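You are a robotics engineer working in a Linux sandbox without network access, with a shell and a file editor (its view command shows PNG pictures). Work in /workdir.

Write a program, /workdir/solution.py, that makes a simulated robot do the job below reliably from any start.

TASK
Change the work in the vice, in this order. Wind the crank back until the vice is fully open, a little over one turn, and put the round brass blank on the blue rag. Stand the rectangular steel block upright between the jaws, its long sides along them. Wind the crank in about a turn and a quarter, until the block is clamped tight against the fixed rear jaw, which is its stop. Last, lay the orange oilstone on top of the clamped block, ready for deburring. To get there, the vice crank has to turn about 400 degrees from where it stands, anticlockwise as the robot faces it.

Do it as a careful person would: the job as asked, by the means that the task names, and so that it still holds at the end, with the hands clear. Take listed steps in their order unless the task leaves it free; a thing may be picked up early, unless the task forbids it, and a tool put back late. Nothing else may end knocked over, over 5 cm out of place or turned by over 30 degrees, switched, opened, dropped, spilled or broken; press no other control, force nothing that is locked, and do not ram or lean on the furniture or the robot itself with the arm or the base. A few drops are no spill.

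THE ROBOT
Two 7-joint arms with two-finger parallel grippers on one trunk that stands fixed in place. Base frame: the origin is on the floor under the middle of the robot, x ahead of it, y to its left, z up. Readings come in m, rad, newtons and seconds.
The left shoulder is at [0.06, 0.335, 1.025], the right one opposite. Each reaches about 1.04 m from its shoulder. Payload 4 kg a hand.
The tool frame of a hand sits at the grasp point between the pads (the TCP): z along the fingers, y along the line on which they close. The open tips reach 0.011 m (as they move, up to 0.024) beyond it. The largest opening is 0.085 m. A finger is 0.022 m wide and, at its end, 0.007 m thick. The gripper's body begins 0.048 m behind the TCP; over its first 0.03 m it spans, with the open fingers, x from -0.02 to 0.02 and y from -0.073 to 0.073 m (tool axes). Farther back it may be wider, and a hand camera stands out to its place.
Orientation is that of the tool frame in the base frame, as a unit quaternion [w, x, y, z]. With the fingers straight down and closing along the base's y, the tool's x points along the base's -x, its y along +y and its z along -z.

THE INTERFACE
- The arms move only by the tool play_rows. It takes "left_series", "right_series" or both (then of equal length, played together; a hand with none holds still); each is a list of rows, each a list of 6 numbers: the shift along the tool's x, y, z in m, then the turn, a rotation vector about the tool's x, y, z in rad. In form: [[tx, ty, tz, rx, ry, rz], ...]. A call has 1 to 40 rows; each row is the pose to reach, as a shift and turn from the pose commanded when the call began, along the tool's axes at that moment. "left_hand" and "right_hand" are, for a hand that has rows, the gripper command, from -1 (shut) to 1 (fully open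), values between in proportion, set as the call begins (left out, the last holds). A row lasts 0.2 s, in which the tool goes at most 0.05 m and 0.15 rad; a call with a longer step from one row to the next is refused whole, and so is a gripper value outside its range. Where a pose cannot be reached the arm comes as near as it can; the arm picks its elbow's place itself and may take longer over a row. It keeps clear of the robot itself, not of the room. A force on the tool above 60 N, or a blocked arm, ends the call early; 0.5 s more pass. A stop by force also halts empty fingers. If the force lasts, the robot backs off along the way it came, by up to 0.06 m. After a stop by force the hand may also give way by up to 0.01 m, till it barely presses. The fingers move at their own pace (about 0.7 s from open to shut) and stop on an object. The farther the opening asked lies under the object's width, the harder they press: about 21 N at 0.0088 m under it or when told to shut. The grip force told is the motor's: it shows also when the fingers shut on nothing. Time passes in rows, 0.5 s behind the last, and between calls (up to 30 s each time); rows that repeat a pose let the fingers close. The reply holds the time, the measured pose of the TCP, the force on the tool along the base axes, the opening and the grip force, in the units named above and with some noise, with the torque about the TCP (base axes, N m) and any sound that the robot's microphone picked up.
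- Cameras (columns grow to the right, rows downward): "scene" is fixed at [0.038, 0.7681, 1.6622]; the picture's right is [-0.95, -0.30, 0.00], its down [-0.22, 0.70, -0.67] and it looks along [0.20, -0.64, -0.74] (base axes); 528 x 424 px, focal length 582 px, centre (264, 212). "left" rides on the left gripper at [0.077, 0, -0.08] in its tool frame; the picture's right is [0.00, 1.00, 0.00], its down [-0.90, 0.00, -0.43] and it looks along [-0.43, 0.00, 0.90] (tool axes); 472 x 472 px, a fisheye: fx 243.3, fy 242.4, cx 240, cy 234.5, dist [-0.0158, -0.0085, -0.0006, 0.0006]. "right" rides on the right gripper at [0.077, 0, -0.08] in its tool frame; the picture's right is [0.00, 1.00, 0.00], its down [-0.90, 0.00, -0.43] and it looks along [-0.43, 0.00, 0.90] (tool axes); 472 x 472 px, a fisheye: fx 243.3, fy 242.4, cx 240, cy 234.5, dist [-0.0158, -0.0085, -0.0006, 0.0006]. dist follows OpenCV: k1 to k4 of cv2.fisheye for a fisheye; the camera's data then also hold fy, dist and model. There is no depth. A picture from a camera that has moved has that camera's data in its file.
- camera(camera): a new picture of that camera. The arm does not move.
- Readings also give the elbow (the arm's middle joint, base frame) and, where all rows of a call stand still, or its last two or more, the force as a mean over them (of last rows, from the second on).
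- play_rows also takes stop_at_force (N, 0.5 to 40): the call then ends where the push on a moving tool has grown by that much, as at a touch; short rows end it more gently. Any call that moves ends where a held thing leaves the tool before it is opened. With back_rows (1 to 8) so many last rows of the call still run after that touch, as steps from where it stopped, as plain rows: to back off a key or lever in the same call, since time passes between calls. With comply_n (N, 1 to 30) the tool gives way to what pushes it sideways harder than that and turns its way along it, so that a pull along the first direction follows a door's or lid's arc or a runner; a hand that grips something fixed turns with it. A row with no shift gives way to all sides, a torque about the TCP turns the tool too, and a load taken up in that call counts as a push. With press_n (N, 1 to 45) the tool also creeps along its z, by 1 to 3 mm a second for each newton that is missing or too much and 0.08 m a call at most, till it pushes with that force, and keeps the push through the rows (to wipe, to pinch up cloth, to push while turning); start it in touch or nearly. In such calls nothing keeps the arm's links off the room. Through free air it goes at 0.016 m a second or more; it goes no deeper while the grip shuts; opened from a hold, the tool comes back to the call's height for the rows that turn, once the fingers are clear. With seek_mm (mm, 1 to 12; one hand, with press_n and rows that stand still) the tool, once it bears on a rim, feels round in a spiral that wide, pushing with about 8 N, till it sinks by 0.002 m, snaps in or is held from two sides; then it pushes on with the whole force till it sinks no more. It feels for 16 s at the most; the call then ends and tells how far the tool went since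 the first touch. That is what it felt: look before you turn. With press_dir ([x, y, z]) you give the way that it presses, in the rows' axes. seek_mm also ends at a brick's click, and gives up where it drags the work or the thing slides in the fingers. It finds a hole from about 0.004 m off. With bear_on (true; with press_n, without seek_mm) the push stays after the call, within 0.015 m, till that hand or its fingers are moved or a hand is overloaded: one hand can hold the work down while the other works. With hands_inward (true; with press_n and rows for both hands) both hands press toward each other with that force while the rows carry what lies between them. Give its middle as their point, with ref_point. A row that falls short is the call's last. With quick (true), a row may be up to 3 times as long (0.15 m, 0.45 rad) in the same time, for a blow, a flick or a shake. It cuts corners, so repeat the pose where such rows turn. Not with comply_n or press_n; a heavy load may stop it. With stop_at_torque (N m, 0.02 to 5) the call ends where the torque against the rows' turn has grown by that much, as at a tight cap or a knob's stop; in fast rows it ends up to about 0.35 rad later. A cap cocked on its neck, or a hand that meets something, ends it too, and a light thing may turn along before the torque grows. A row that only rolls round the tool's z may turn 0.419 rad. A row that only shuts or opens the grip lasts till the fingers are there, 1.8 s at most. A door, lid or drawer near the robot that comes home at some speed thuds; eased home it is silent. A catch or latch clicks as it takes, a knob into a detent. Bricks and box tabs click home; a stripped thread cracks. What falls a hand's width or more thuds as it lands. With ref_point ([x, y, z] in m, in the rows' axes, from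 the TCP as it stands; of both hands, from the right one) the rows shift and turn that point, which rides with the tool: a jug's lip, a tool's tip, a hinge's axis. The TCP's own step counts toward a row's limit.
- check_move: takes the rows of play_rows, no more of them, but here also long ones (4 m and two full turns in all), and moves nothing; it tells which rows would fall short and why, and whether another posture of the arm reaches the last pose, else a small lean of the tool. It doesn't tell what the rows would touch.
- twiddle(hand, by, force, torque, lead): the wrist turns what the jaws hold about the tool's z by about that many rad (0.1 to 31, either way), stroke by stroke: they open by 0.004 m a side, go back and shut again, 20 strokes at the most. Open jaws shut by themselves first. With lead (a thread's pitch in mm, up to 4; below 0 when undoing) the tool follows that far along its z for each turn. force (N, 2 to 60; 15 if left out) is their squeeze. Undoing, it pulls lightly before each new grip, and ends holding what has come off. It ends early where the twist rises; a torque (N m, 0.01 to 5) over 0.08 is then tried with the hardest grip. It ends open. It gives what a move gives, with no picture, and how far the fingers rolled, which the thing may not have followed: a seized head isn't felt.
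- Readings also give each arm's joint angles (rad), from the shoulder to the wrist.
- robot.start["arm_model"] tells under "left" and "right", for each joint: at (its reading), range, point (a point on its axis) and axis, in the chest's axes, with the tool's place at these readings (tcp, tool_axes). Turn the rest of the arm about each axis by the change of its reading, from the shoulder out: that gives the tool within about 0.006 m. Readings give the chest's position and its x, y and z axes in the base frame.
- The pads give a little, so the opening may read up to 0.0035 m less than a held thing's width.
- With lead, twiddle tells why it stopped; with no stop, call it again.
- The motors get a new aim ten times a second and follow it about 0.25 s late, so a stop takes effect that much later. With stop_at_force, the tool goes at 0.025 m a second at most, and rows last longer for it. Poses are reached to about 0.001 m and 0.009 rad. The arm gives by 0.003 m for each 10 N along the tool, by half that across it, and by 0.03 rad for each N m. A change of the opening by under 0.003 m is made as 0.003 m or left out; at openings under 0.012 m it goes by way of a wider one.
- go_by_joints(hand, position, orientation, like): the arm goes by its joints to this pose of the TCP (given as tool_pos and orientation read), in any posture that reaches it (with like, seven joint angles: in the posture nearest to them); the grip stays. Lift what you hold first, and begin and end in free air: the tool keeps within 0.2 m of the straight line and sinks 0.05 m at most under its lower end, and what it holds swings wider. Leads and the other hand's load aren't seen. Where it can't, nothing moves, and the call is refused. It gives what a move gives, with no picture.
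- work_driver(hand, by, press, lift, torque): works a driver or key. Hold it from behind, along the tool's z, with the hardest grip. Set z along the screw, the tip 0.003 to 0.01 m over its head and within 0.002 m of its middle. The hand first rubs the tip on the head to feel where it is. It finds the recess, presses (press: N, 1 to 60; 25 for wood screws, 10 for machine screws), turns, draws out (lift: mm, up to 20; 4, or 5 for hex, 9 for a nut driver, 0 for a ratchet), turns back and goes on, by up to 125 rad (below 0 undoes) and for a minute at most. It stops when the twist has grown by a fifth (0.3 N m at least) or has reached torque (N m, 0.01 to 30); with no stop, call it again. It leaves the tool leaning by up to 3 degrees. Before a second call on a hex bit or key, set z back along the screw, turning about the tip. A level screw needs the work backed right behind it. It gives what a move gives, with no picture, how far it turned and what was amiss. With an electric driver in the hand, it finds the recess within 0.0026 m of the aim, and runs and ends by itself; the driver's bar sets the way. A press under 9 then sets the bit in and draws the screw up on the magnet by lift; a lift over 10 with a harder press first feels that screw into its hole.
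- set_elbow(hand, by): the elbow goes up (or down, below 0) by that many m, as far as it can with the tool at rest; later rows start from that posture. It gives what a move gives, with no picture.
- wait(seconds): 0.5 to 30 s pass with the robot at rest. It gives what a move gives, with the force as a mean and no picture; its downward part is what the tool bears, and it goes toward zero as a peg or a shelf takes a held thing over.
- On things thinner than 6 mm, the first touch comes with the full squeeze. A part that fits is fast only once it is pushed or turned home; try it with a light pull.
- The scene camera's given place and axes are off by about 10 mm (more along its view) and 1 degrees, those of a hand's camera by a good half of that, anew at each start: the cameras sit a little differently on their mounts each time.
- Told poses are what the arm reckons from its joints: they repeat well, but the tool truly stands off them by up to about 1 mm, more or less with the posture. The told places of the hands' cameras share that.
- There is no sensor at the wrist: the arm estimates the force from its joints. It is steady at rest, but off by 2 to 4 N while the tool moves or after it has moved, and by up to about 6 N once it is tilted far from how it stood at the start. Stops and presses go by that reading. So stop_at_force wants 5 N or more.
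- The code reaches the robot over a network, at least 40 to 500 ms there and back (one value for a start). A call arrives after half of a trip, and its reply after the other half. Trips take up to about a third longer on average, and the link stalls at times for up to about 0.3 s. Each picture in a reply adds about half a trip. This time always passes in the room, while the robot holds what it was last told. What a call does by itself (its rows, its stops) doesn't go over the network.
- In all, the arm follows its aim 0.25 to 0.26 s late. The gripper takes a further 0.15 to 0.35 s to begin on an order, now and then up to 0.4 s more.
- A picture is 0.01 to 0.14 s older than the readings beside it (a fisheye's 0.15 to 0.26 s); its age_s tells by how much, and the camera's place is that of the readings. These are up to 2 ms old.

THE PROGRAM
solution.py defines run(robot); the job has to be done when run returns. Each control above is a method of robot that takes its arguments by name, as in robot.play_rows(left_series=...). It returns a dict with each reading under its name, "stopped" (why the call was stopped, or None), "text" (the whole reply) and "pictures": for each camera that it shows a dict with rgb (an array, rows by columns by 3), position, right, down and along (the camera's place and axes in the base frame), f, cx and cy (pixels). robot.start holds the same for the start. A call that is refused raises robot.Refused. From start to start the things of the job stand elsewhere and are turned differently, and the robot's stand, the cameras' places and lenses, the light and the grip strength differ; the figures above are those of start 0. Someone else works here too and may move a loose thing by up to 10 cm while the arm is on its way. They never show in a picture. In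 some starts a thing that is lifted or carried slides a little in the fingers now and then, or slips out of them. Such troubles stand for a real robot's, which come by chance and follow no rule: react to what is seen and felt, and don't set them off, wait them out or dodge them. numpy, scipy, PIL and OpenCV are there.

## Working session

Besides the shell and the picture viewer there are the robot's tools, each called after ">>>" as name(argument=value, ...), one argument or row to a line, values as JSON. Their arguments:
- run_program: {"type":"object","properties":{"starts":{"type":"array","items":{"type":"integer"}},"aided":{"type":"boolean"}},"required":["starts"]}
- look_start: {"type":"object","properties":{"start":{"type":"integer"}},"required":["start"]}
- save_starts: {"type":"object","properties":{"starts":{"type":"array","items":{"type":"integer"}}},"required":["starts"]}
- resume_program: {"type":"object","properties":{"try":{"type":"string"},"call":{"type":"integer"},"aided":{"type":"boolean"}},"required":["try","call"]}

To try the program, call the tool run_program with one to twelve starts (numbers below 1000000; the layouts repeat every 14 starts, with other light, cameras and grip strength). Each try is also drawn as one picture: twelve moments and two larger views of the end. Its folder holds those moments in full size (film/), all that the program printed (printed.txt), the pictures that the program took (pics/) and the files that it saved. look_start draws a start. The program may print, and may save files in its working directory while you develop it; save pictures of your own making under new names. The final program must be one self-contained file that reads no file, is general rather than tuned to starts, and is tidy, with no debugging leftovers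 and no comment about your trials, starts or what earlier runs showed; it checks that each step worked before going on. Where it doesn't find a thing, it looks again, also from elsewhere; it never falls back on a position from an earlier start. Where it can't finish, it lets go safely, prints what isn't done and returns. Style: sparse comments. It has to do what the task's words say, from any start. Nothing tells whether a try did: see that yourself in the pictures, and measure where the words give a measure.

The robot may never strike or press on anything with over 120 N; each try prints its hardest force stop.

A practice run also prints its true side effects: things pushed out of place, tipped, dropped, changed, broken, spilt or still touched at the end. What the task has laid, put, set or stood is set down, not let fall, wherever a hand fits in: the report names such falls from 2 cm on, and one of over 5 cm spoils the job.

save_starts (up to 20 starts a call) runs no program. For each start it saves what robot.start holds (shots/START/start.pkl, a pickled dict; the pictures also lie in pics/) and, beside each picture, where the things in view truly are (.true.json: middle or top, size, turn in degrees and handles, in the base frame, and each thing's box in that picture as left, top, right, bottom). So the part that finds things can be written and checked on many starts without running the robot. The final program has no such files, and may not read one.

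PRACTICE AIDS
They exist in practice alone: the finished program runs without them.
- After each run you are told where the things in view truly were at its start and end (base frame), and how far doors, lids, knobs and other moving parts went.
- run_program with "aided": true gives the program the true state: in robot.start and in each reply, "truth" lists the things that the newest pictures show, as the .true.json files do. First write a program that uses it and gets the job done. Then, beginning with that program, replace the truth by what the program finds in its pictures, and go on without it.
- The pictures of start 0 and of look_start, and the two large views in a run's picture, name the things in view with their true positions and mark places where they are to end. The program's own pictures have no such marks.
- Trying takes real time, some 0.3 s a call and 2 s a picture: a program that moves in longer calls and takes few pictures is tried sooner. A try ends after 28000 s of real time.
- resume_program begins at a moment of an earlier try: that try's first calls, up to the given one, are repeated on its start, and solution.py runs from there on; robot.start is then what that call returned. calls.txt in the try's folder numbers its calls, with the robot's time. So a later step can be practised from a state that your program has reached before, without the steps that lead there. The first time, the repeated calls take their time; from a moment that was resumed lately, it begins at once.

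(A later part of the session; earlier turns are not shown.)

```bash
cd /workdir && ls && wc -l src/*.py solution.py && cat src/e_job.py
```

```text
dev
old
pics
runs
shots
solution.py
src
start0
   350 src/a_geometry.py
    85 src/b_body.py
   472 src/c_vision.py
   268 src/d_planning.py
   367 src/e_job.py
  1542 solution.py
  3084 total


STEPS = {"vice": "find the vice", "stock": "find the things on the bench", "open": "wind the vice fully open",
         "blank": "put the blank on the rag", "block": "stand the block between the jaws",
         "clamp": "clamp the block", "stone": "lay the oilstone on the block", "check": "check the finished work"}
BENCH_SPOTS = ((0.16, 0.03), (0.33, 0.0), (0.04, 0.22), (0.02, -0.07), (0.06, 0.38), (0.42, 0.07), (-0.05, 0.12))
TOUCH = {"blank": 7, "block": 12, "stone": 6}
FLIPS = (np.eye(4), turn(x=np.pi))
CRANK_FORCE = 22
PATIENCE = 14


class Job:
    def __init__(self, robot):
        self.body, self.scene = Body(robot), Scene()
        self.eyes, self.planner = Eyes(self.scene), None
        self.hands, self.parked = list(HANDS), set()
        self.done, self.unsure = set(), set()

    # Moving about

    def go(self, hand, goal):
        arm, stops = self.body.arms[hand], self.planner.route(hand, goal)
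        legs = [posture for a, b in zip(stops, stops[1:])
                for posture in np.linspace(a, b, 2 + int(np.abs(b - a)[:6].max() / 0.8))[1:]]
        self.parked.discard(hand)
        for posture in legs[:-1]:
            self.body.swing(hand, arm.forward(posture)[0], posture)
        self.body.swing(hand, goal, legs[-1])

    def park(self, hand):
        if hand not in self.parked:
            self.go(hand, self.planner.rest[hand])
            self.parked.add(hand)

    def travel(self, hand, goal):
        """Brings this hand to the goal, with the other one out of its way."""
        self.park(other(hand))
        self.hands.sort(key=lambda each: each != hand)
        self.go(hand, goal)

    def reach(self, hand, goal, force=8):
        return self.body.move(hand, goal, 0.005, stop_at_force=force)

    def let_go(self, hand, distance=RETREAT):
        if self.body.grips(hand):
            self.body.set_gap(hand, self.body.gap(hand) + RELEASE)
        self.body.move(hand, self.body.aim[hand] @ shift(z=-distance), 0.015)

    # Looking

    def picture(self, hand):
        self.body.call("wait", seconds=0.5)
        return self.body.picture(hand)

    def look(self, hand, pose):
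        self.travel(hand, pose)
        self.body.set_gap(hand, WIDEST)
        return self.body.picture(hand)

    def look_at(self, target, distance=0.22, unlike=(), hands=None):
        """A list of one new view of the target, or of none if no camera gets there."""
        for hand in hands or self.hands:
            pose = self.planner.viewpoint(hand, target, distance, [view.tool for view in unlike])
            if pose is not None:
                return [self.look(hand, pose)]
        return []

    def spot_vice(self):
        for _ in range(4):
            if any(self.eyes.spot_vice(self.picture(camera)) for camera in HANDS + ("scene",)):
                return
            for hand in HANDS:
                self.body.roll(hand, 1.2)
        raise Trouble("it is in none of the pictures")

    def survey(self):
        self.spot_vice()
        self.planner, views = Planner(self.body, self.scene), []
        for hand in sorted(HANDS, key=lambda each: self.body.arms[each].shoulder[1] * self.scene.vice[1, 3]):
            own = []
            for distance in (0.24, 0.2, 0.22, 0.2, 0.22):
                own += self.look_at(apply(self.scene.vice, (-0.04, 0, 0.04)), distance, own, [hand])
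            views += own
        hands = self.eyes.measure_vice(views)
        if not hands:
            raise Trouble("the close views of it do not agree")
        self.hands = [hand for hand in self.hands if hand in hands]
        if not self.eyes.read_crank([view for view in views if view.camera in hands]):
            self.unsure.add("crank")

    def read_crank(self):
        views = []
        for _ in range(7):
            views += self.look_at(apply(self.scene.vice, (-0.13, 0, 0.05)), 0.23, views)
            if len(views) > 3 and self.eyes.read_crank(views):
                self.unsure.discard("crank")
                return
        raise Trouble("the crank's handle is not to be seen")

    def search(self, names):
        """Looks over the bench, from more and more places, till the things are found."""
        views = []
        for x, y in BENCH_SPOTS:
            views += self.look_at(apply(self.scene.vice, (x, y, 0)), 0.28)
            if len(views) > 2:
                names = [name for name in names if not self.eyes.find(name, views)]
            if not names:
                return views
        if names != ["tin"]:
            raise Trouble(f"the {names[0]} is not to be seen")
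        return views

    def locate(self, name, least=1):
        """Finds the thing anew, in so many views at the least."""
        views = []
        for _ in range(4):
            views += self.look_at(self.scene.things[name].pose[:3, 3], 0.22, views)
            if len(views) >= least and self.eyes.find(name, views):
                return views
        return self.search([name])

    # The crank

    def next_stroke(self, hand, sense, near=None, from_above=False):
        """A stroke of the crank from where it stands, and the tool's pose at its beginning."""
        stroke = self.planner.stroke(hand, self.scene.crank, sense, near, from_above)
        if not stroke.turn:
            raise Trouble("the crank is out of reach")
        return abs(stroke.turn), self.scene.crank_grip(self.scene.crank, stroke.roll, stroke.pitch)

    def stroke(self, hand, by):
        """Turns the crank by up to so much, with the hand rolling along."""
        if abs(self.body.set_gap(hand, 0) - CRANK_THICKNESS) > 0.005:
            raise Trouble("the handle is not in the fingers")
        axis, count = self.scene.vice @ shift(z=CRANK_AXIS), int(np.ceil(abs(by) / 0.06))
        start = inv(axis) @ self.body.pose(hand)
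        arc = [axis @ turn(x=by * part / count) @ start for part in range(1, count + 1)]
        self.body.follow(hand, arc, stop_at_force=CRANK_FORCE)
        self.scene.follow_crank(self.body.pose(hand))
        if abs(self.body.gap(hand) - CRANK_THICKNESS) > 0.005:
            raise Trouble("the handle has left the fingers")
        self.body.set_gap(hand, CRANK_OPENING)

    def strokes(self, hand, sense, end, by):
        """Makes stroke after stroke; true once the crank holds against them, false if the hand gets past the end."""
        limit, idle = max(sense * end, sense * self.scene.crank) + 0.35, 0
        for _ in range(40):
            before = sense * self.scene.crank
            self.stroke(hand, sense * min(by, max(limit - before, 0.3)))
            now = sense * self.scene.crank
            idle = idle + 1 if now - before < 0.07 else 0
            if idle > (0 if now > sense * end - 0.1 else 2):
                return True
            if now > limit:
                break
            by, grip = self.next_stroke(hand, sense, self.body.joints(hand))
            self.body.move(hand, grip)
        return False

    def wind(self, sense, end):
        """Winds the crank to its stop, which is expected at the end; true if the stop was felt."""
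        if "crank" in self.unsure:
            self.read_crank()
        hand = self.planner.crank_hand()
        by, grip = self.next_stroke(hand, sense, from_above=True)
        self.travel(hand, grip @ shift(z=-CRANK_HOVER))
        self.body.set_gap(hand, CRANK_OPENING)
        self.unsure.add("crank")
        try:
            if not self.reach(hand, grip):
                raise Trouble("the fingers struck the handle")
            halted = self.strokes(hand, sense, end, by)
            self.body.move(hand, self.next_stroke(hand, -sense, self.body.joints(hand), True)[1])
        finally:
            self.let_go(hand, CRANK_HOVER)
        return halted

    def open_vice(self):
        if not self.wind(-1, 0) or self.scene.crank > 0.15:
            raise Trouble("the crank is not at its open stop")
        self.unsure.discard("crank")

    def clamp(self):
        halted = self.wind(1, TURN_TO_CLAMP)
        if not halted:
            driven = self.scene.crank
            self.read_crank()
            halted = self.scene.crank < driven - 0.08
        if not self.seen_in_place("block") or self.scene.crank < TURN_TO_CLAMP - 0.15:
            self.done -= {"open", "block"}
            raise Trouble("the block does not sit square against the rear jaw")
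        if not halted:
            raise Trouble("the crank is still slack")

    # Loose things

    def places(self, name):
        """Where the thing is to be set down, as (cost, pose)."""
        thing = self.scene.things[name]
        if name == "blank":
            middle = shift(*self.scene.rag) @ shift(z=thing.height() / 2)
            return [(0, middle @ turn(z=yaw) @ thing.level()) for yaw in np.radians(np.arange(0, 360, 30))]
        if name == "block":
            middle = self.scene.vice @ shift(z=BED + BLOCK[2] / 2) @ turn(z=np.pi / 2)
            return [(0, middle @ turn(z=yaw) @ flip) for yaw, flip in product((0, np.pi), FLIPS)]
        middle = shift(z=(BLOCK[2] + thing.height()) / 2) @ self.scene.things["block"].pose
        return [(1.5 * (quarter % 2), middle @ turn(z=quarter * np.pi / 2) @ thing.level()) for quarter in range(4)]

    def spare_places(self, name):
        """Free places on the bench, where the thing can be taken hold of anew."""
        thing, solids = self.scene.things[name], self.scene.solids([name])[1:]
        points = self.scene.bench()[10:-10:8, 10:-10:8].reshape(-1, 3)
        room = np.min([solid.distance(points) for solid in solids], axis=0)
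        points = points[(room > 0.06) & (np.linalg.norm(points - thing.pose[:3, 3], axis=1) > 0.05)]
        nearest = points[np.argsort(np.linalg.norm(points - self.scene.vice[:3, 3], axis=1))[:4]]
        postures = [(0, flip) for flip in FLIPS] + [(2, thing.level())]
        return [(cost + 0.2 * rank, shift(*point) @ shift(z=thing.at(posture).height() / 2) @ turn(z=yaw) @ posture)
                for rank, point in enumerate(nearest) for cost, posture in postures
                for yaw in np.radians(np.arange(0, 360, 45))]

    def in_place(self, name, views):
        pose, place = self.scene.things[name].pose, self.places(name)[0][1]
        along, across, _ = np.abs((pose - place)[:3, 3] @ self.scene.vice[:3, :3])
        if abs(pose[2, 3] - place[2, 3]) > 0.008:
            return False
        if name == "blank":
            return self.eyes.rag_around(pose, views) > 0.7
        if name == "block":
            return along < 0.007 and across < 0.012 and np.abs(np.diag(inv(place) @ pose)).min() > 0.99
        return along < 0.011 and across < 0.02

    def seen_in_place(self, name):
        return self.in_place(name, self.locate(name)) or self.in_place(name, self.locate(name, 3))

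    def hover(self, name):
        """Brings a hand over the thing, where it has just been seen to be, and gives the plan for it."""
        for looks in range(6):
            plan = (self.planner.transfer(self.hands, name, self.places(name))
                    or self.planner.transfer(self.hands, name, self.spare_places(name)))
            if plan is None:
                raise Trouble(f"the {name} is out of reach")
            over = plan.grip.pose @ shift(z=-HOVER)
            distance, angle = apart(self.body.pose(plan.hand), over)
            if looks and distance < 0.035 and angle < 0.4:
                self.body.move(plan.hand, over)
                return plan
            view = self.look(plan.hand, over)
            if not self.eyes.find(name, [view]):
                self.locate(name)
            self.eyes.review(set(SHAPES) - self.done - {name}, view)
        raise Trouble(f"the {name} does not keep still")

    def holds(self, plan):
        return self.body.grips(plan.hand) and abs(self.body.gap(plan.hand) - plan.grip.width) < 0.005

    def track(self, name, plan):
        """Notes where the held thing is, and makes sure that it is still held."""
        self.scene.things[name] = plan.grip.held.at(self.body.pose(plan.hand) @ plan.grip.held.pose)
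        if not self.holds(plan):
            raise Trouble(f"the {name} is not in the fingers")

    def take(self, name, plan):
        self.body.set_gap(plan.hand, plan.grip.opening)
        if not self.reach(plan.hand, plan.grip.pose):
            raise Trouble(f"the hand met something on its way to the {name}")
        if not self.eyes.unmoved(name, self.picture(plan.hand)):
            raise Trouble(f"the {name} has been moved")
        self.body.set_gap(plan.hand, 0)
        self.track(name, plan)

    def convey(self, name, plan):
        """Carries the thing to over its place, and gives a view of it there."""
        arrived = self.body.follow(plan.hand, plan.way)
        self.track(name, plan)
        if not arrived:
            raise Trouble(f"the way of the {name} is blocked")
        return self.picture(plan.hand)

    def lower(self, hand, place, force):
        """Lowers the load till it touches; true if that is at the place."""
        if self.reach(hand, shift(z=0.008) @ place, force):
            self.body.move(hand, shift(z=-0.045) @ place, 0.0015, stop_at_force=force)
        return abs(self.body.pose(hand)[2, 3] - place[2, 3]) < 0.015

    def set_down(self, name, plan, view):
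        hand, goal = plan.hand, plan.place @ plan.grip.held.pose
        rise = shift(z=(plan.way[-1] - plan.place)[2, 3])
        held = self.eyes.in_hand(name, view, plan.grip.held)
        if not self.planner.admits(hand, name, plan.grip.width, goal @ inv(held.pose), rise):
            held = plan.grip.held
        plan = plan._replace(grip=plan.grip._replace(held=held))
        for aside in (0, 0.002, -0.002, 0.004, -0.004):
            place = shift(*aside * self.scene.vice[:3, 0]) @ goal @ inv(held.pose)
            self.body.trim(hand, rise @ place)
            landed = self.holds(plan) and self.lower(hand, place, TOUCH[name])
            self.track(name, plan)
            if landed:
                return
            self.body.move(hand, rise @ place, 0.015)
        raise Trouble(f"the {name} does not go down into its place")

    def put_back(self, name, plan):
        hand = plan.hand
        nearest = np.argmin([apart(pose, self.body.aim[hand])[0] for pose in plan.way])
        self.body.follow(hand, line(self.body.aim[hand], plan.way[nearest]) + plan.way[nearest:0:-1])
        self.lower(hand, plan.grip.pose, TOUCH[name])
        self.track(name, plan)

    def pick_and_place(self, name):
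        plan = self.hover(name)
        try:
            self.take(name, plan)
            view = self.convey(name, plan)
            off_rag = name == "blank" and self.eyes.rag_around(plan.place @ plan.grip.held.pose, [view]) < 0.85
            if off_rag and self.eyes.find_rag([view]):
                onward = self.planner.onward(plan.hand, name, plan.grip, self.places(name))
                plan, view = (onward, self.convey(name, onward)) if onward else (plan, view)
            self.set_down(name, plan, view)
        except Trouble:
            if self.holds(plan):
                self.put_back(name, plan)
            raise
        finally:
            self.let_go(plan.hand)

    def bring(self, name):
        if name in self.unsure:
            self.locate(name, 2)
        self.unsure.add(name)
        self.pick_and_place(name)
        if not self.seen_in_place(name):
            if name == "blank":
                self.search(["rag"])
            raise Trouble(f"the {name} is not yet in its place")
        self.unsure.discard(name)

    def check(self):
        for name in ("blank", "stone"):
            if not self.seen_in_place(name):
                self.done.discard(name)
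                raise Trouble(f"the {name} has left its place")

    def left(self):
        return [step for step in STEPS if step not in self.done]

    def run(self):
        actions = {"vice": self.survey, "stock": partial(self.search, ["blank", "stone", "tin", "block", "rag"]),
                   "open": self.open_vice, "clamp": self.clamp, "check": self.check,
                   **{name: partial(self.bring, name) for name in TOUCH}}
        setbacks = 0
        while self.left() and setbacks < PATIENCE:
            step = self.left()[0]
            try:
                actions[step]()
                self.done.add(step)
            except Exception as trouble:
                setbacks += 1
                print(f"Could not yet {STEPS[step]}: {trouble}")
        for hand in HANDS if self.planner else ():
            with suppress(Trouble):
                self.park(hand)
        print("Not done: " + "; ".join(STEPS[step] for step in self.left()) if self.left() else "Done.")


def run(robot):
    Job(robot).run()
```

```bash
cd /workdir && cat src/a_geometry.py src/b_body.py
```

```text
"""Change the work in a vice: open it, swap the blank for the block, clamp it, lay the oilstone on.

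Poses are 4 x 4 matrices in the base frame. The vice's own frame has its origin on the bench under
the middle of the open jaws, x along the screw away from the crank, y to the left and z up.
"""
from collections import namedtuple
from contextlib import suppress
from functools import lru_cache, partial
from itertools import product

import cv2
import numpy as np
from scipy.spatial.transform import Rotation

HANDS = ("left", "right")
WIDEST = 0.085
CAMERA_PLACE = np.array([0.077, 0.0, -0.08])
TRUNK = (((-0.200, -0.445, 0.700), (0.170, 0.445, 0.760)), ((-0.060, -0.035, 0.760), (0.005, 0.035, 1.800)))

BLOCK = np.array([0.070, 0.040, 0.060])
STONE = np.array([0.100, 0.028, 0.024])
BLANK = np.array([0.040, 0.050, 0.040])
TIN = np.array([0.087, 0.087, 0.060])
RAG = 0.003

BED = 0.045
JAW_TOP = 0.085
REAR_JAW = 0.023
PITCH = 0.005
CRANK_AXIS = 0.028
CRANK_RADIUS = 0.066
CRANK_GRIP = -0.174
CRANK_THICKNESS = 0.020
CRANK_OPENING = 0.036
TURN_TO_OPEN = np.radians(400)
TURN_TO_CLAMP = np.radians(450)
EDGE_STEP = 0.004

# Boxes as (low corner, high corner) in the vice's frame.
BENCH = ((-0.105, -0.128, -0.800), (0.490, 0.700, 0.0))
FIXTURES = (
    ((0.160, 0.148, 0.0), (0.400, 0.392, 0.065)),      # cleaner: base and controls
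    ((0.185, 0.150, 0.0), (0.400, 0.390, 0.175)),      # cleaner: tank
    ((0.200, 0.215, 0.0), (0.230, 0.325, 0.215)),      # cleaner: handle
    ((-0.035, 0.460, 0.0), (0.200, 0.660, 0.380)),     # height gauge
    ((0.355, -0.095, 0.405), (0.500, 0.365, 0.620)),   # control panel over the bench
    ((0.342, -0.065, 0.445), (0.360, 0.345, 0.505)),   # its buttons
    ((0.318, -0.060, 0.448), (0.360, -0.008, 0.500)),  # its emergency stop
    ((0.485, -0.170, -0.800), (1.200, 1.200, 1.000)),  # the machine behind the bench
    ((-2.000, -1.200, -0.800), (1.200, -1.060, 1.000)),  # the side wall
)


class Trouble(Exception):
    pass


def other(hand):
    return HANDS[hand == "left"]


def best_of(pairs):
    return max(pairs, key=lambda pair: pair[0])


def shift(x=0.0, y=0.0, z=0.0):
    pose = np.eye(4)
    pose[:3, 3] = x, y, z
    return pose


def turn(x=0.0, y=0.0, z=0.0):
    pose = np.eye(4)
    pose[:3, :3] = cv2.Rodrigues(np.array([x, y, z], float))[0]
    return pose


def nudge(six):
    return shift(*six[:3]) @ turn(*six[3:6])


def inv(pose):
    return np.linalg.inv(pose)


def apply(pose, points):
    return np.asarray(points) @ pose[:3, :3].T + pose[:3, 3]


def rotvec(matrix):
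    return cv2.Rodrigues(matrix[:3, :3])[0].ravel()


def heading(pose):
    return np.arctan2(pose[1, 0], pose[0, 0])


def wrap(angle, period=2 * np.pi):
    return (angle + period / 2) % period - period / 2


def unit(vectors):
    return vectors / (np.linalg.norm(vectors, axis=-1, keepdims=True) + 1e-12)


def apart(a, b):
    return np.linalg.norm(a[:3, 3] - b[:3, 3]), np.linalg.norm(rotvec(inv(a) @ b))


def line(a, b, step=0.03, roll=0.11):
    """Evenly spaced poses from a (left out) to b."""
    distance, angle = apart(a, b)
    count = int(max(1, np.ceil(distance / step), np.ceil(angle / roll)))
    way, swing = b[:3, 3] - a[:3, 3], rotvec(inv(a) @ b)
    return [shift(*way * s) @ a @ turn(*swing * s) for s in np.arange(1, count + 1) / count]


DOWN = turn(y=np.pi)


@lru_cache(64)
def edge_points(size, axis):
    """Points along a solid's edges, each with the normals of the two faces that meet there."""
    half, axes, rows = np.array(size) / 2, np.eye(3), []
    if axis is None:
        for k, a, b in product(range(3), (-1, 1), (-1, 1)):
            first, second = a * axes[k - 1], b * axes[k - 2]
            for along in np.linspace(-1, 1, int(size[k] / EDGE_STEP) + 2)[1:-1]:
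                rows.append(((first + second + along * axes[k]) * half, first, second))
    else:
        for end, angle in product((-1, 1), np.arange(0, 2 * np.pi, EDGE_STEP / half[axis - 1])):
            first, second = end * axes[axis], np.cos(angle) * axes[axis - 1] + np.sin(angle) * axes[axis - 2]
            rows.append(((first + second) * half, first, second))
    return np.swapaxes(rows, 0, 1)


class Solid(namedtuple("Solid", "pose size axis rounding", defaults=(None, 0.0))):
    """A box, or a cylinder round its own axis of that number."""

    def at(self, pose):
        return self._replace(pose=pose)

    def distance(self, points):
        local = self.pose[:3, :3].T @ (np.reshape(points, (-1, 3)) - self.pose[:3, 3]).T
        out = np.abs(local) - self.size[:, None] / 2
        if self.axis is not None:
            radial = np.hypot(local[self.axis - 1], local[self.axis - 2]) - self.size[self.axis - 1] / 2
            out = np.array([radial, out[self.axis]])
        distance = np.sqrt(np.sum(np.maximum(out, 0) ** 2, axis=0)) + np.minimum(out.max(0), 0)
        return distance.reshape(np.shape(points)[:-1])

    def balls(self):
        """Points all over the solid, as balls without a radius."""
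        points = np.array(list(product(*[np.linspace(-s, s, 5) / 2 for s in self.size])))
        points = points[self.at(np.eye(4)).distance(points) < 0.003]
        return np.c_[points, np.zeros(len(points))]

    def edges(self, eye):
        """Points on the edges that the eye can see, and the way these run there."""
        eye = apply(inv(self.pose), eye)
        points, first, second = edge_points(tuple(self.size), self.axis)
        along, sight = np.cross(first, second), eye - points
        facing = np.sum([np.sum(normal * sight, axis=1) > 0 for normal in (first, second)], axis=0)
        outward = unit(np.cross(along, sight))
        outward *= np.sign(np.sum(outward * (first + second), axis=1))[:, None]
        seen = facing == 1 if self.rounding else facing > 0
        points, along = (points + self.rounding * (outward - first - second))[seen], along[seen]
        if self.axis is not None:
            axis, radius = np.eye(3)[self.axis], self.size[self.axis - 1] / 2
            toward = eye * (1 - axis)
            sine = min(radius / np.linalg.norm(toward), 1.0)
            heights = np.arange(EDGE_STEP, self.size[self.axis], EDGE_STEP) - self.size[self.axis] / 2
            for side in (-1, 1):
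                radial = sine * unit(toward) + side * np.sqrt(1 - sine ** 2) * np.cross(axis, unit(toward))
                points = np.vstack([points, radius * radial + np.outer(heights, axis)])
                along = np.vstack([along, np.tile(axis, (len(heights), 1))])
        return apply(self.pose, points), along @ self.pose[:3, :3].T

    def hides(self, eye, points):
        eye, points = apply(inv(self.pose), eye), apply(inv(self.pose), points)
        half = np.maximum(self.size / 2 - 0.0006, 1e-4)
        crossings = np.array([-half - eye, half - eye])[:, None] / (points - eye + 1e-9)
        enter, leave = crossings.min(0).max(1), crossings.max(0).min(1)
        return (enter < np.minimum(leave, 1)) & (leave > 0)

    def level(self):
        """The turn that lays the solid flat on the face that is now its lowest, with its long way along x."""
        up = np.argmax(np.abs(self.pose[2, :3]))
        if self.axis is not None and abs(self.pose[2, self.axis]) < 0.7:
            return np.eye(4)
        along, above = np.eye(3)[int(up == 0)], np.eye(3)[up] * np.sign(self.pose[2, up])
        pose = np.eye(4)
        pose[:3, :3] = along, np.cross(above, along), above
        return pose

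    def height(self):
        up = np.abs(self.pose[2, :3])
        if self.axis is None:
            return up @ self.size
        along = min(up[self.axis], 1.0)
        return along * self.size[self.axis] + np.sqrt(1 - along ** 2) * self.size[self.axis - 1]


def box(frame, low, high, axis=None, rounding=0.0):
    low, high = np.array(low), np.array(high)
    return Solid(frame @ shift(*(low + high) / 2), high - low, axis, rounding)


def rod(a, b, radius):
    along, length = unit(b - a), np.linalg.norm(b - a)
    side = unit(np.cross(along, (0.6, 0.8, 0.01)))
    pose = shift(*(a + b) / 2)
    pose[:3, :3] = np.c_[side, np.cross(along, side), along]
    return Solid(pose, np.array([2 * radius, 2 * radius, length]), 2)


def clearance(balls, solids):
    centres = np.ascontiguousarray(balls[..., :3])
    return np.min(np.min([solid.distance(centres) for solid in solids], axis=0) - balls[..., 3], axis=-1)


def placed(pose, balls):
    return np.c_[apply(pose, balls[:, :3]), balls[:, 3]]


def stray(a, b):
    """How far the one solid stands out of the other."""
    return b.distance(apply(a.pose, a.balls()[:, :3])).max()


def front_jaw(crank):
    return crank / (2 * np.pi) * PITCH - REAR_JAW


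def vice_solids(vice, crank):
    front = front_jaw(crank)
    return [box(vice, (-0.093, -0.071, 0), (0.089, 0.071, 0.011)),
            box(vice, (-0.091, -0.040, 0), (0.072, 0.040, BED)),
            box(vice, (-0.105, -0.028, 0.005), (-0.083, 0.028, 0.050)),
            box(vice, (front - 0.034, -0.046, BED), (front, 0.046, JAW_TOP)),
            box(vice, (REAR_JAW, -0.046, BED), (0.070, 0.046, JAW_TOP))] + [
            box(vice @ shift(x, y), (-0.01, -0.01, 0), (0.01, 0.01, 0.026), 2)
            for x, y in product((-0.071, 0.071), (-0.056, 0.056))]


def crank_solids(vice, angle):
    crank = vice @ shift(z=CRANK_AXIS) @ turn(x=angle)
    half = CRANK_THICKNESS / 2
    return [box(crank @ shift(z=CRANK_RADIUS), (-0.202, -half, -half), (-0.144, half, half), 0),
            box(crank, (-0.140, -0.009, -0.009), (-0.133, 0.009, CRANK_RADIUS + 0.009)),
            box(crank, (-0.133, -0.011, -0.011), (-0.104, 0.011, 0.011), 0)]


def fingertip(gap):
    """How far the tips reach beyond the TCP at this opening."""
    return np.sqrt(0.0572 ** 2 - (gap / 2 - 0.005) ** 2) - 0.032


@lru_cache(64)
def hand_balls(gap):
    """The gripper, its cameras and the wrist as balls (x, y, z, radius) in the tool frame."""
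    half, tip = gap / 2, fingertip(gap)
    finger = [(x, half + 0.0035, tip - back, 0.0035)
              for x in (-0.0075, 0, 0.0075) for back in (0.0035, 0.012, 0.022)]
    for x in (-0.007, 0.007):
        finger += [(x, half + 0.007, tip - 0.033, 0.007), (x, half + 0.013, tip - 0.045, 0.009),
                   (x, half + 0.025, tip - 0.052, 0.007), (x, half / 2 + 0.042, tip / 2 - 0.064, 0.009),
                   (x, 0.058, -0.075, 0.010)]
    finger += [(0, 0.02, -0.068, 0.02), (0.06, 0.028, -0.15, 0.024)]
    body = [(0, 0, -0.068, 0.02), (0, 0, -0.11, 0.04), (-0.046, 0, -0.097, 0.02), (-0.046, 0, -0.115, 0.02),
            (0.083, 0, -0.088, 0.024), (0.06, 0, -0.15, 0.024)]
    body += [(0, 0, -back, 0.048) for back in (0.16, 0.2, 0.24, 0.28, 0.31)]
    finger = np.array(finger)
    return np.vstack([finger, finger * (1, -1, 1, 1), body])


class Arm:
    def __init__(self, model, chest):
        self.zero = np.array(model["at"])
        self.points = apply(chest, model["point"])
        self.axes = unit(np.array(model["axis"]) @ chest[:3, :3].T)
        tool = shift(*model["tcp"])
        tool[:3, :3] = Rotation.from_matrix(np.array(model["tool_axes"]).T).as_matrix()
        self.tool = chest @ tool
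        self.low, self.high = np.array(model["range"]).T + [[0.04], [-0.04]]
        self.low[3] += 0.2
        self.shoulder = self.points[1]
        chain = [self.shoulder, self.points[3], self.points[5], self.tool[:3, 3]]
        self.upper, self.fore, self.wrist = np.linalg.norm(np.diff(chain, axis=0), axis=1)

    def forward(self, q):
        """The tool's pose, and a point on each joint's axis with that axis."""
        rotation, offset = np.eye(3), np.zeros(3)
        points, axes = np.empty((7, 3)), np.empty((7, 3))
        for i, angle in enumerate(q - self.zero):
            points[i], axes[i] = rotation @ self.points[i] + offset, rotation @ self.axes[i]
            rotation = rotation @ cv2.Rodrigues(self.axes[i] * angle)[0]
            offset = points[i] - rotation @ self.points[i]
        moved = shift(*offset)
        moved[:3, :3] = rotation
        return moved @ self.tool, points, axes

    def converge(self, q, goal, free=np.ones(7)):
        for _ in range(25):
            pose, points, axes = self.forward(q)
            error = np.r_[goal[:3, 3] - pose[:3, 3], rotvec(goal[:3, :3] @ pose[:3, :3].T)]
            if np.abs(error).max() < 3e-4:
                return q
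            jacobian = np.vstack([np.cross(axes, pose[:3, 3] - points).T, axes.T]) * free
            change = jacobian.T @ np.linalg.solve(jacobian @ jacobian.T + 1e-5 * np.eye(6), error)
            q = q + change * min(1.0, 0.4 / np.abs(change).max())
        return None

    def allows(self, q):
        return q is not None and np.all(q > self.low) and np.all(q < self.high)

    def posture(self, goal):
        """The joint angles with the elbow straight up, or None."""
        x, y, z = goal[:3, 3] - self.wrist * goal[:3, 2] - self.shoulder
        reach = np.linalg.norm([x, y, z])
        cosine = (reach ** 2 - self.upper ** 2 - self.fore ** 2) / (2 * self.upper * self.fore)
        if not -0.82 < cosine < 0.99:
            return None
        bend = np.arccos(cosine)
        lean = np.arctan2(np.hypot(x, y), z) - np.arcsin(self.fore * np.sin(bend) / reach)
        q = np.array([np.sign(self.axes[0, 2]) * np.arctan2(y, x), lean, 0, bend, 0, np.pi - lean - bend, 0])
        pose, _, axes = self.forward(q)
        q[6] = np.arctan2(np.cross(pose[:3, 0], goal[:3, 0]) @ axes[6], pose[:3, 0] @ goal[:3, 0])
        q = self.converge(q, goal, np.array([1, 1, 0, 1, 1, 1, 1]))
        if q is not None:
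            q[6] = wrap(q[6])
        return q if self.allows(q) else None

    def track(self, q, poses):
        """The postures in which the arm would follow these poses, or None if it can't."""
        postures = []
        for pose in poses:
            q = self.converge(q, pose)
            if not self.allows(q):
                return None
            postures.append(q)
        return postures

    def link_balls(self, q):
        points = self.forward(q)[1]
        centres = np.vstack([np.linspace(points[5], points[3], 8), (points[3] + points[1]) / 2])
        return np.c_[centres, np.full(len(centres), 0.05)]

    def balls(self, q, gap):
        return np.vstack([placed(self.forward(q)[0], hand_balls(gap)), self.link_balls(q)])


class Body:
    """The robot's controls, with what it last read."""

    def __init__(self, robot):
        self.robot, self.state = robot, dict(robot.start)
        chest = shift(*self.state["chest position"])
        chest[:3, :3] = np.array(self.state["chest axes"]).T
        self.arms = {hand: Arm(self.state["arm_model"][hand], chest) for hand in HANDS}
        self.aim = {hand: self.pose(hand) for hand in HANDS}
        self.mounts = {camera: np.zeros(6) for camera in HANDS + ("scene",)}

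    def call(self, control, **arguments):
        try:
            reply = getattr(self.robot, control)(**arguments)
        except self.robot.Refused as refusal:
            raise Trouble(f"{control} was refused: {refusal}") from None
        self.state.update(reply)
        return reply

    def pose(self, hand):
        w, x, y, z = self.state[hand + "_orientation"]
        pose = shift(*self.state[hand + "_tool_pos"])
        pose[:3, :3] = Rotation.from_quat([x, y, z, w]).as_matrix()
        return pose

    def joints(self, hand):
        return np.array(self.state[hand + "_joint angles"])

    def gap(self, hand):
        return self.state[hand + "_finger_gap"]

    def grips(self, hand):
        return self.state[hand + "_grip_force"] > 3

    def follow(self, hand, poses, **options):
        """Takes the tool through the poses; false if it did not get to the last."""
        for first in range(0, len(poses), 40):
            part = poses[first:first + 40]
            steps = [inv(self.aim[hand]) @ pose for pose in part]
            rows = [np.r_[step[:3, 3], rotvec(step)].tolist() for step in steps]
            reply = self.call("play_rows", **{hand + "_series": rows}, **options)
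            if reply["stopped"] or "out of reach" in reply["text"]:
                self.aim[hand] = self.pose(hand)
                return False
            self.aim[hand] = part[-1]
        return True

    def move(self, hand, goal, step=0.03, **options):
        return self.follow(hand, line(self.aim[hand], goal, step), **options)

    def trim(self, hand, goal):
        """A short move in free air that also makes up for the arm's sag."""
        self.aim[hand] = self.pose(hand)
        return self.move(hand, goal, 0.01)

    def roll(self, hand, by):
        """Rolls the hand where it is, the way in which the wrist had more room at the start."""
        tool, _, axes = self.arms[hand].forward(self.joints(hand))
        sense = -np.sign(self.robot.start[hand + "_joint angles"][6] * axes[6] @ tool[:3, 2])
        self.move(hand, self.aim[hand] @ turn(z=sense * by))

    def set_gap(self, hand, gap):
        command = float(np.clip(2 * gap / WIDEST - 1, -1, 1))
        self.call("play_rows", **{hand + "_series": [[0.0] * 6], hand + "_hand": command})
        return self.gap(hand)

    def swing(self, hand, goal, posture):
        x, y, z, w = Rotation.from_matrix(goal[:3, :3]).as_quat().tolist()
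        reply = self.call("go_by_joints", hand=hand, position=goal[:3, 3].tolist(),
                          orientation=[w, x, y, z], like=posture.tolist())
        self.aim[hand] = self.pose(hand) if reply["stopped"] else goal
        if reply["stopped"]:
            raise Trouble(f"the {hand} arm was stopped on its way")

    def picture(self, camera):
        return View(self.call("camera", camera=camera)["pictures"][camera], camera, self)

    def solids(self, hand, posture):
        """The parts of the robot that this hand has to keep clear of, with the other arm in that posture."""
        tool, points, _ = self.arms[other(hand)].forward(posture)
        columns = [rod(arm.shoulder - (0, 0, 0.3), arm.shoulder, 0.06) for arm in self.arms.values()]
        return columns + [box(np.eye(4), *corners) for corners in TRUNK] + [
            rod(points[1], points[3], 0.06), rod(points[3], points[5], 0.06), rod(points[5], tool[:3, 3], 0.11)]
```

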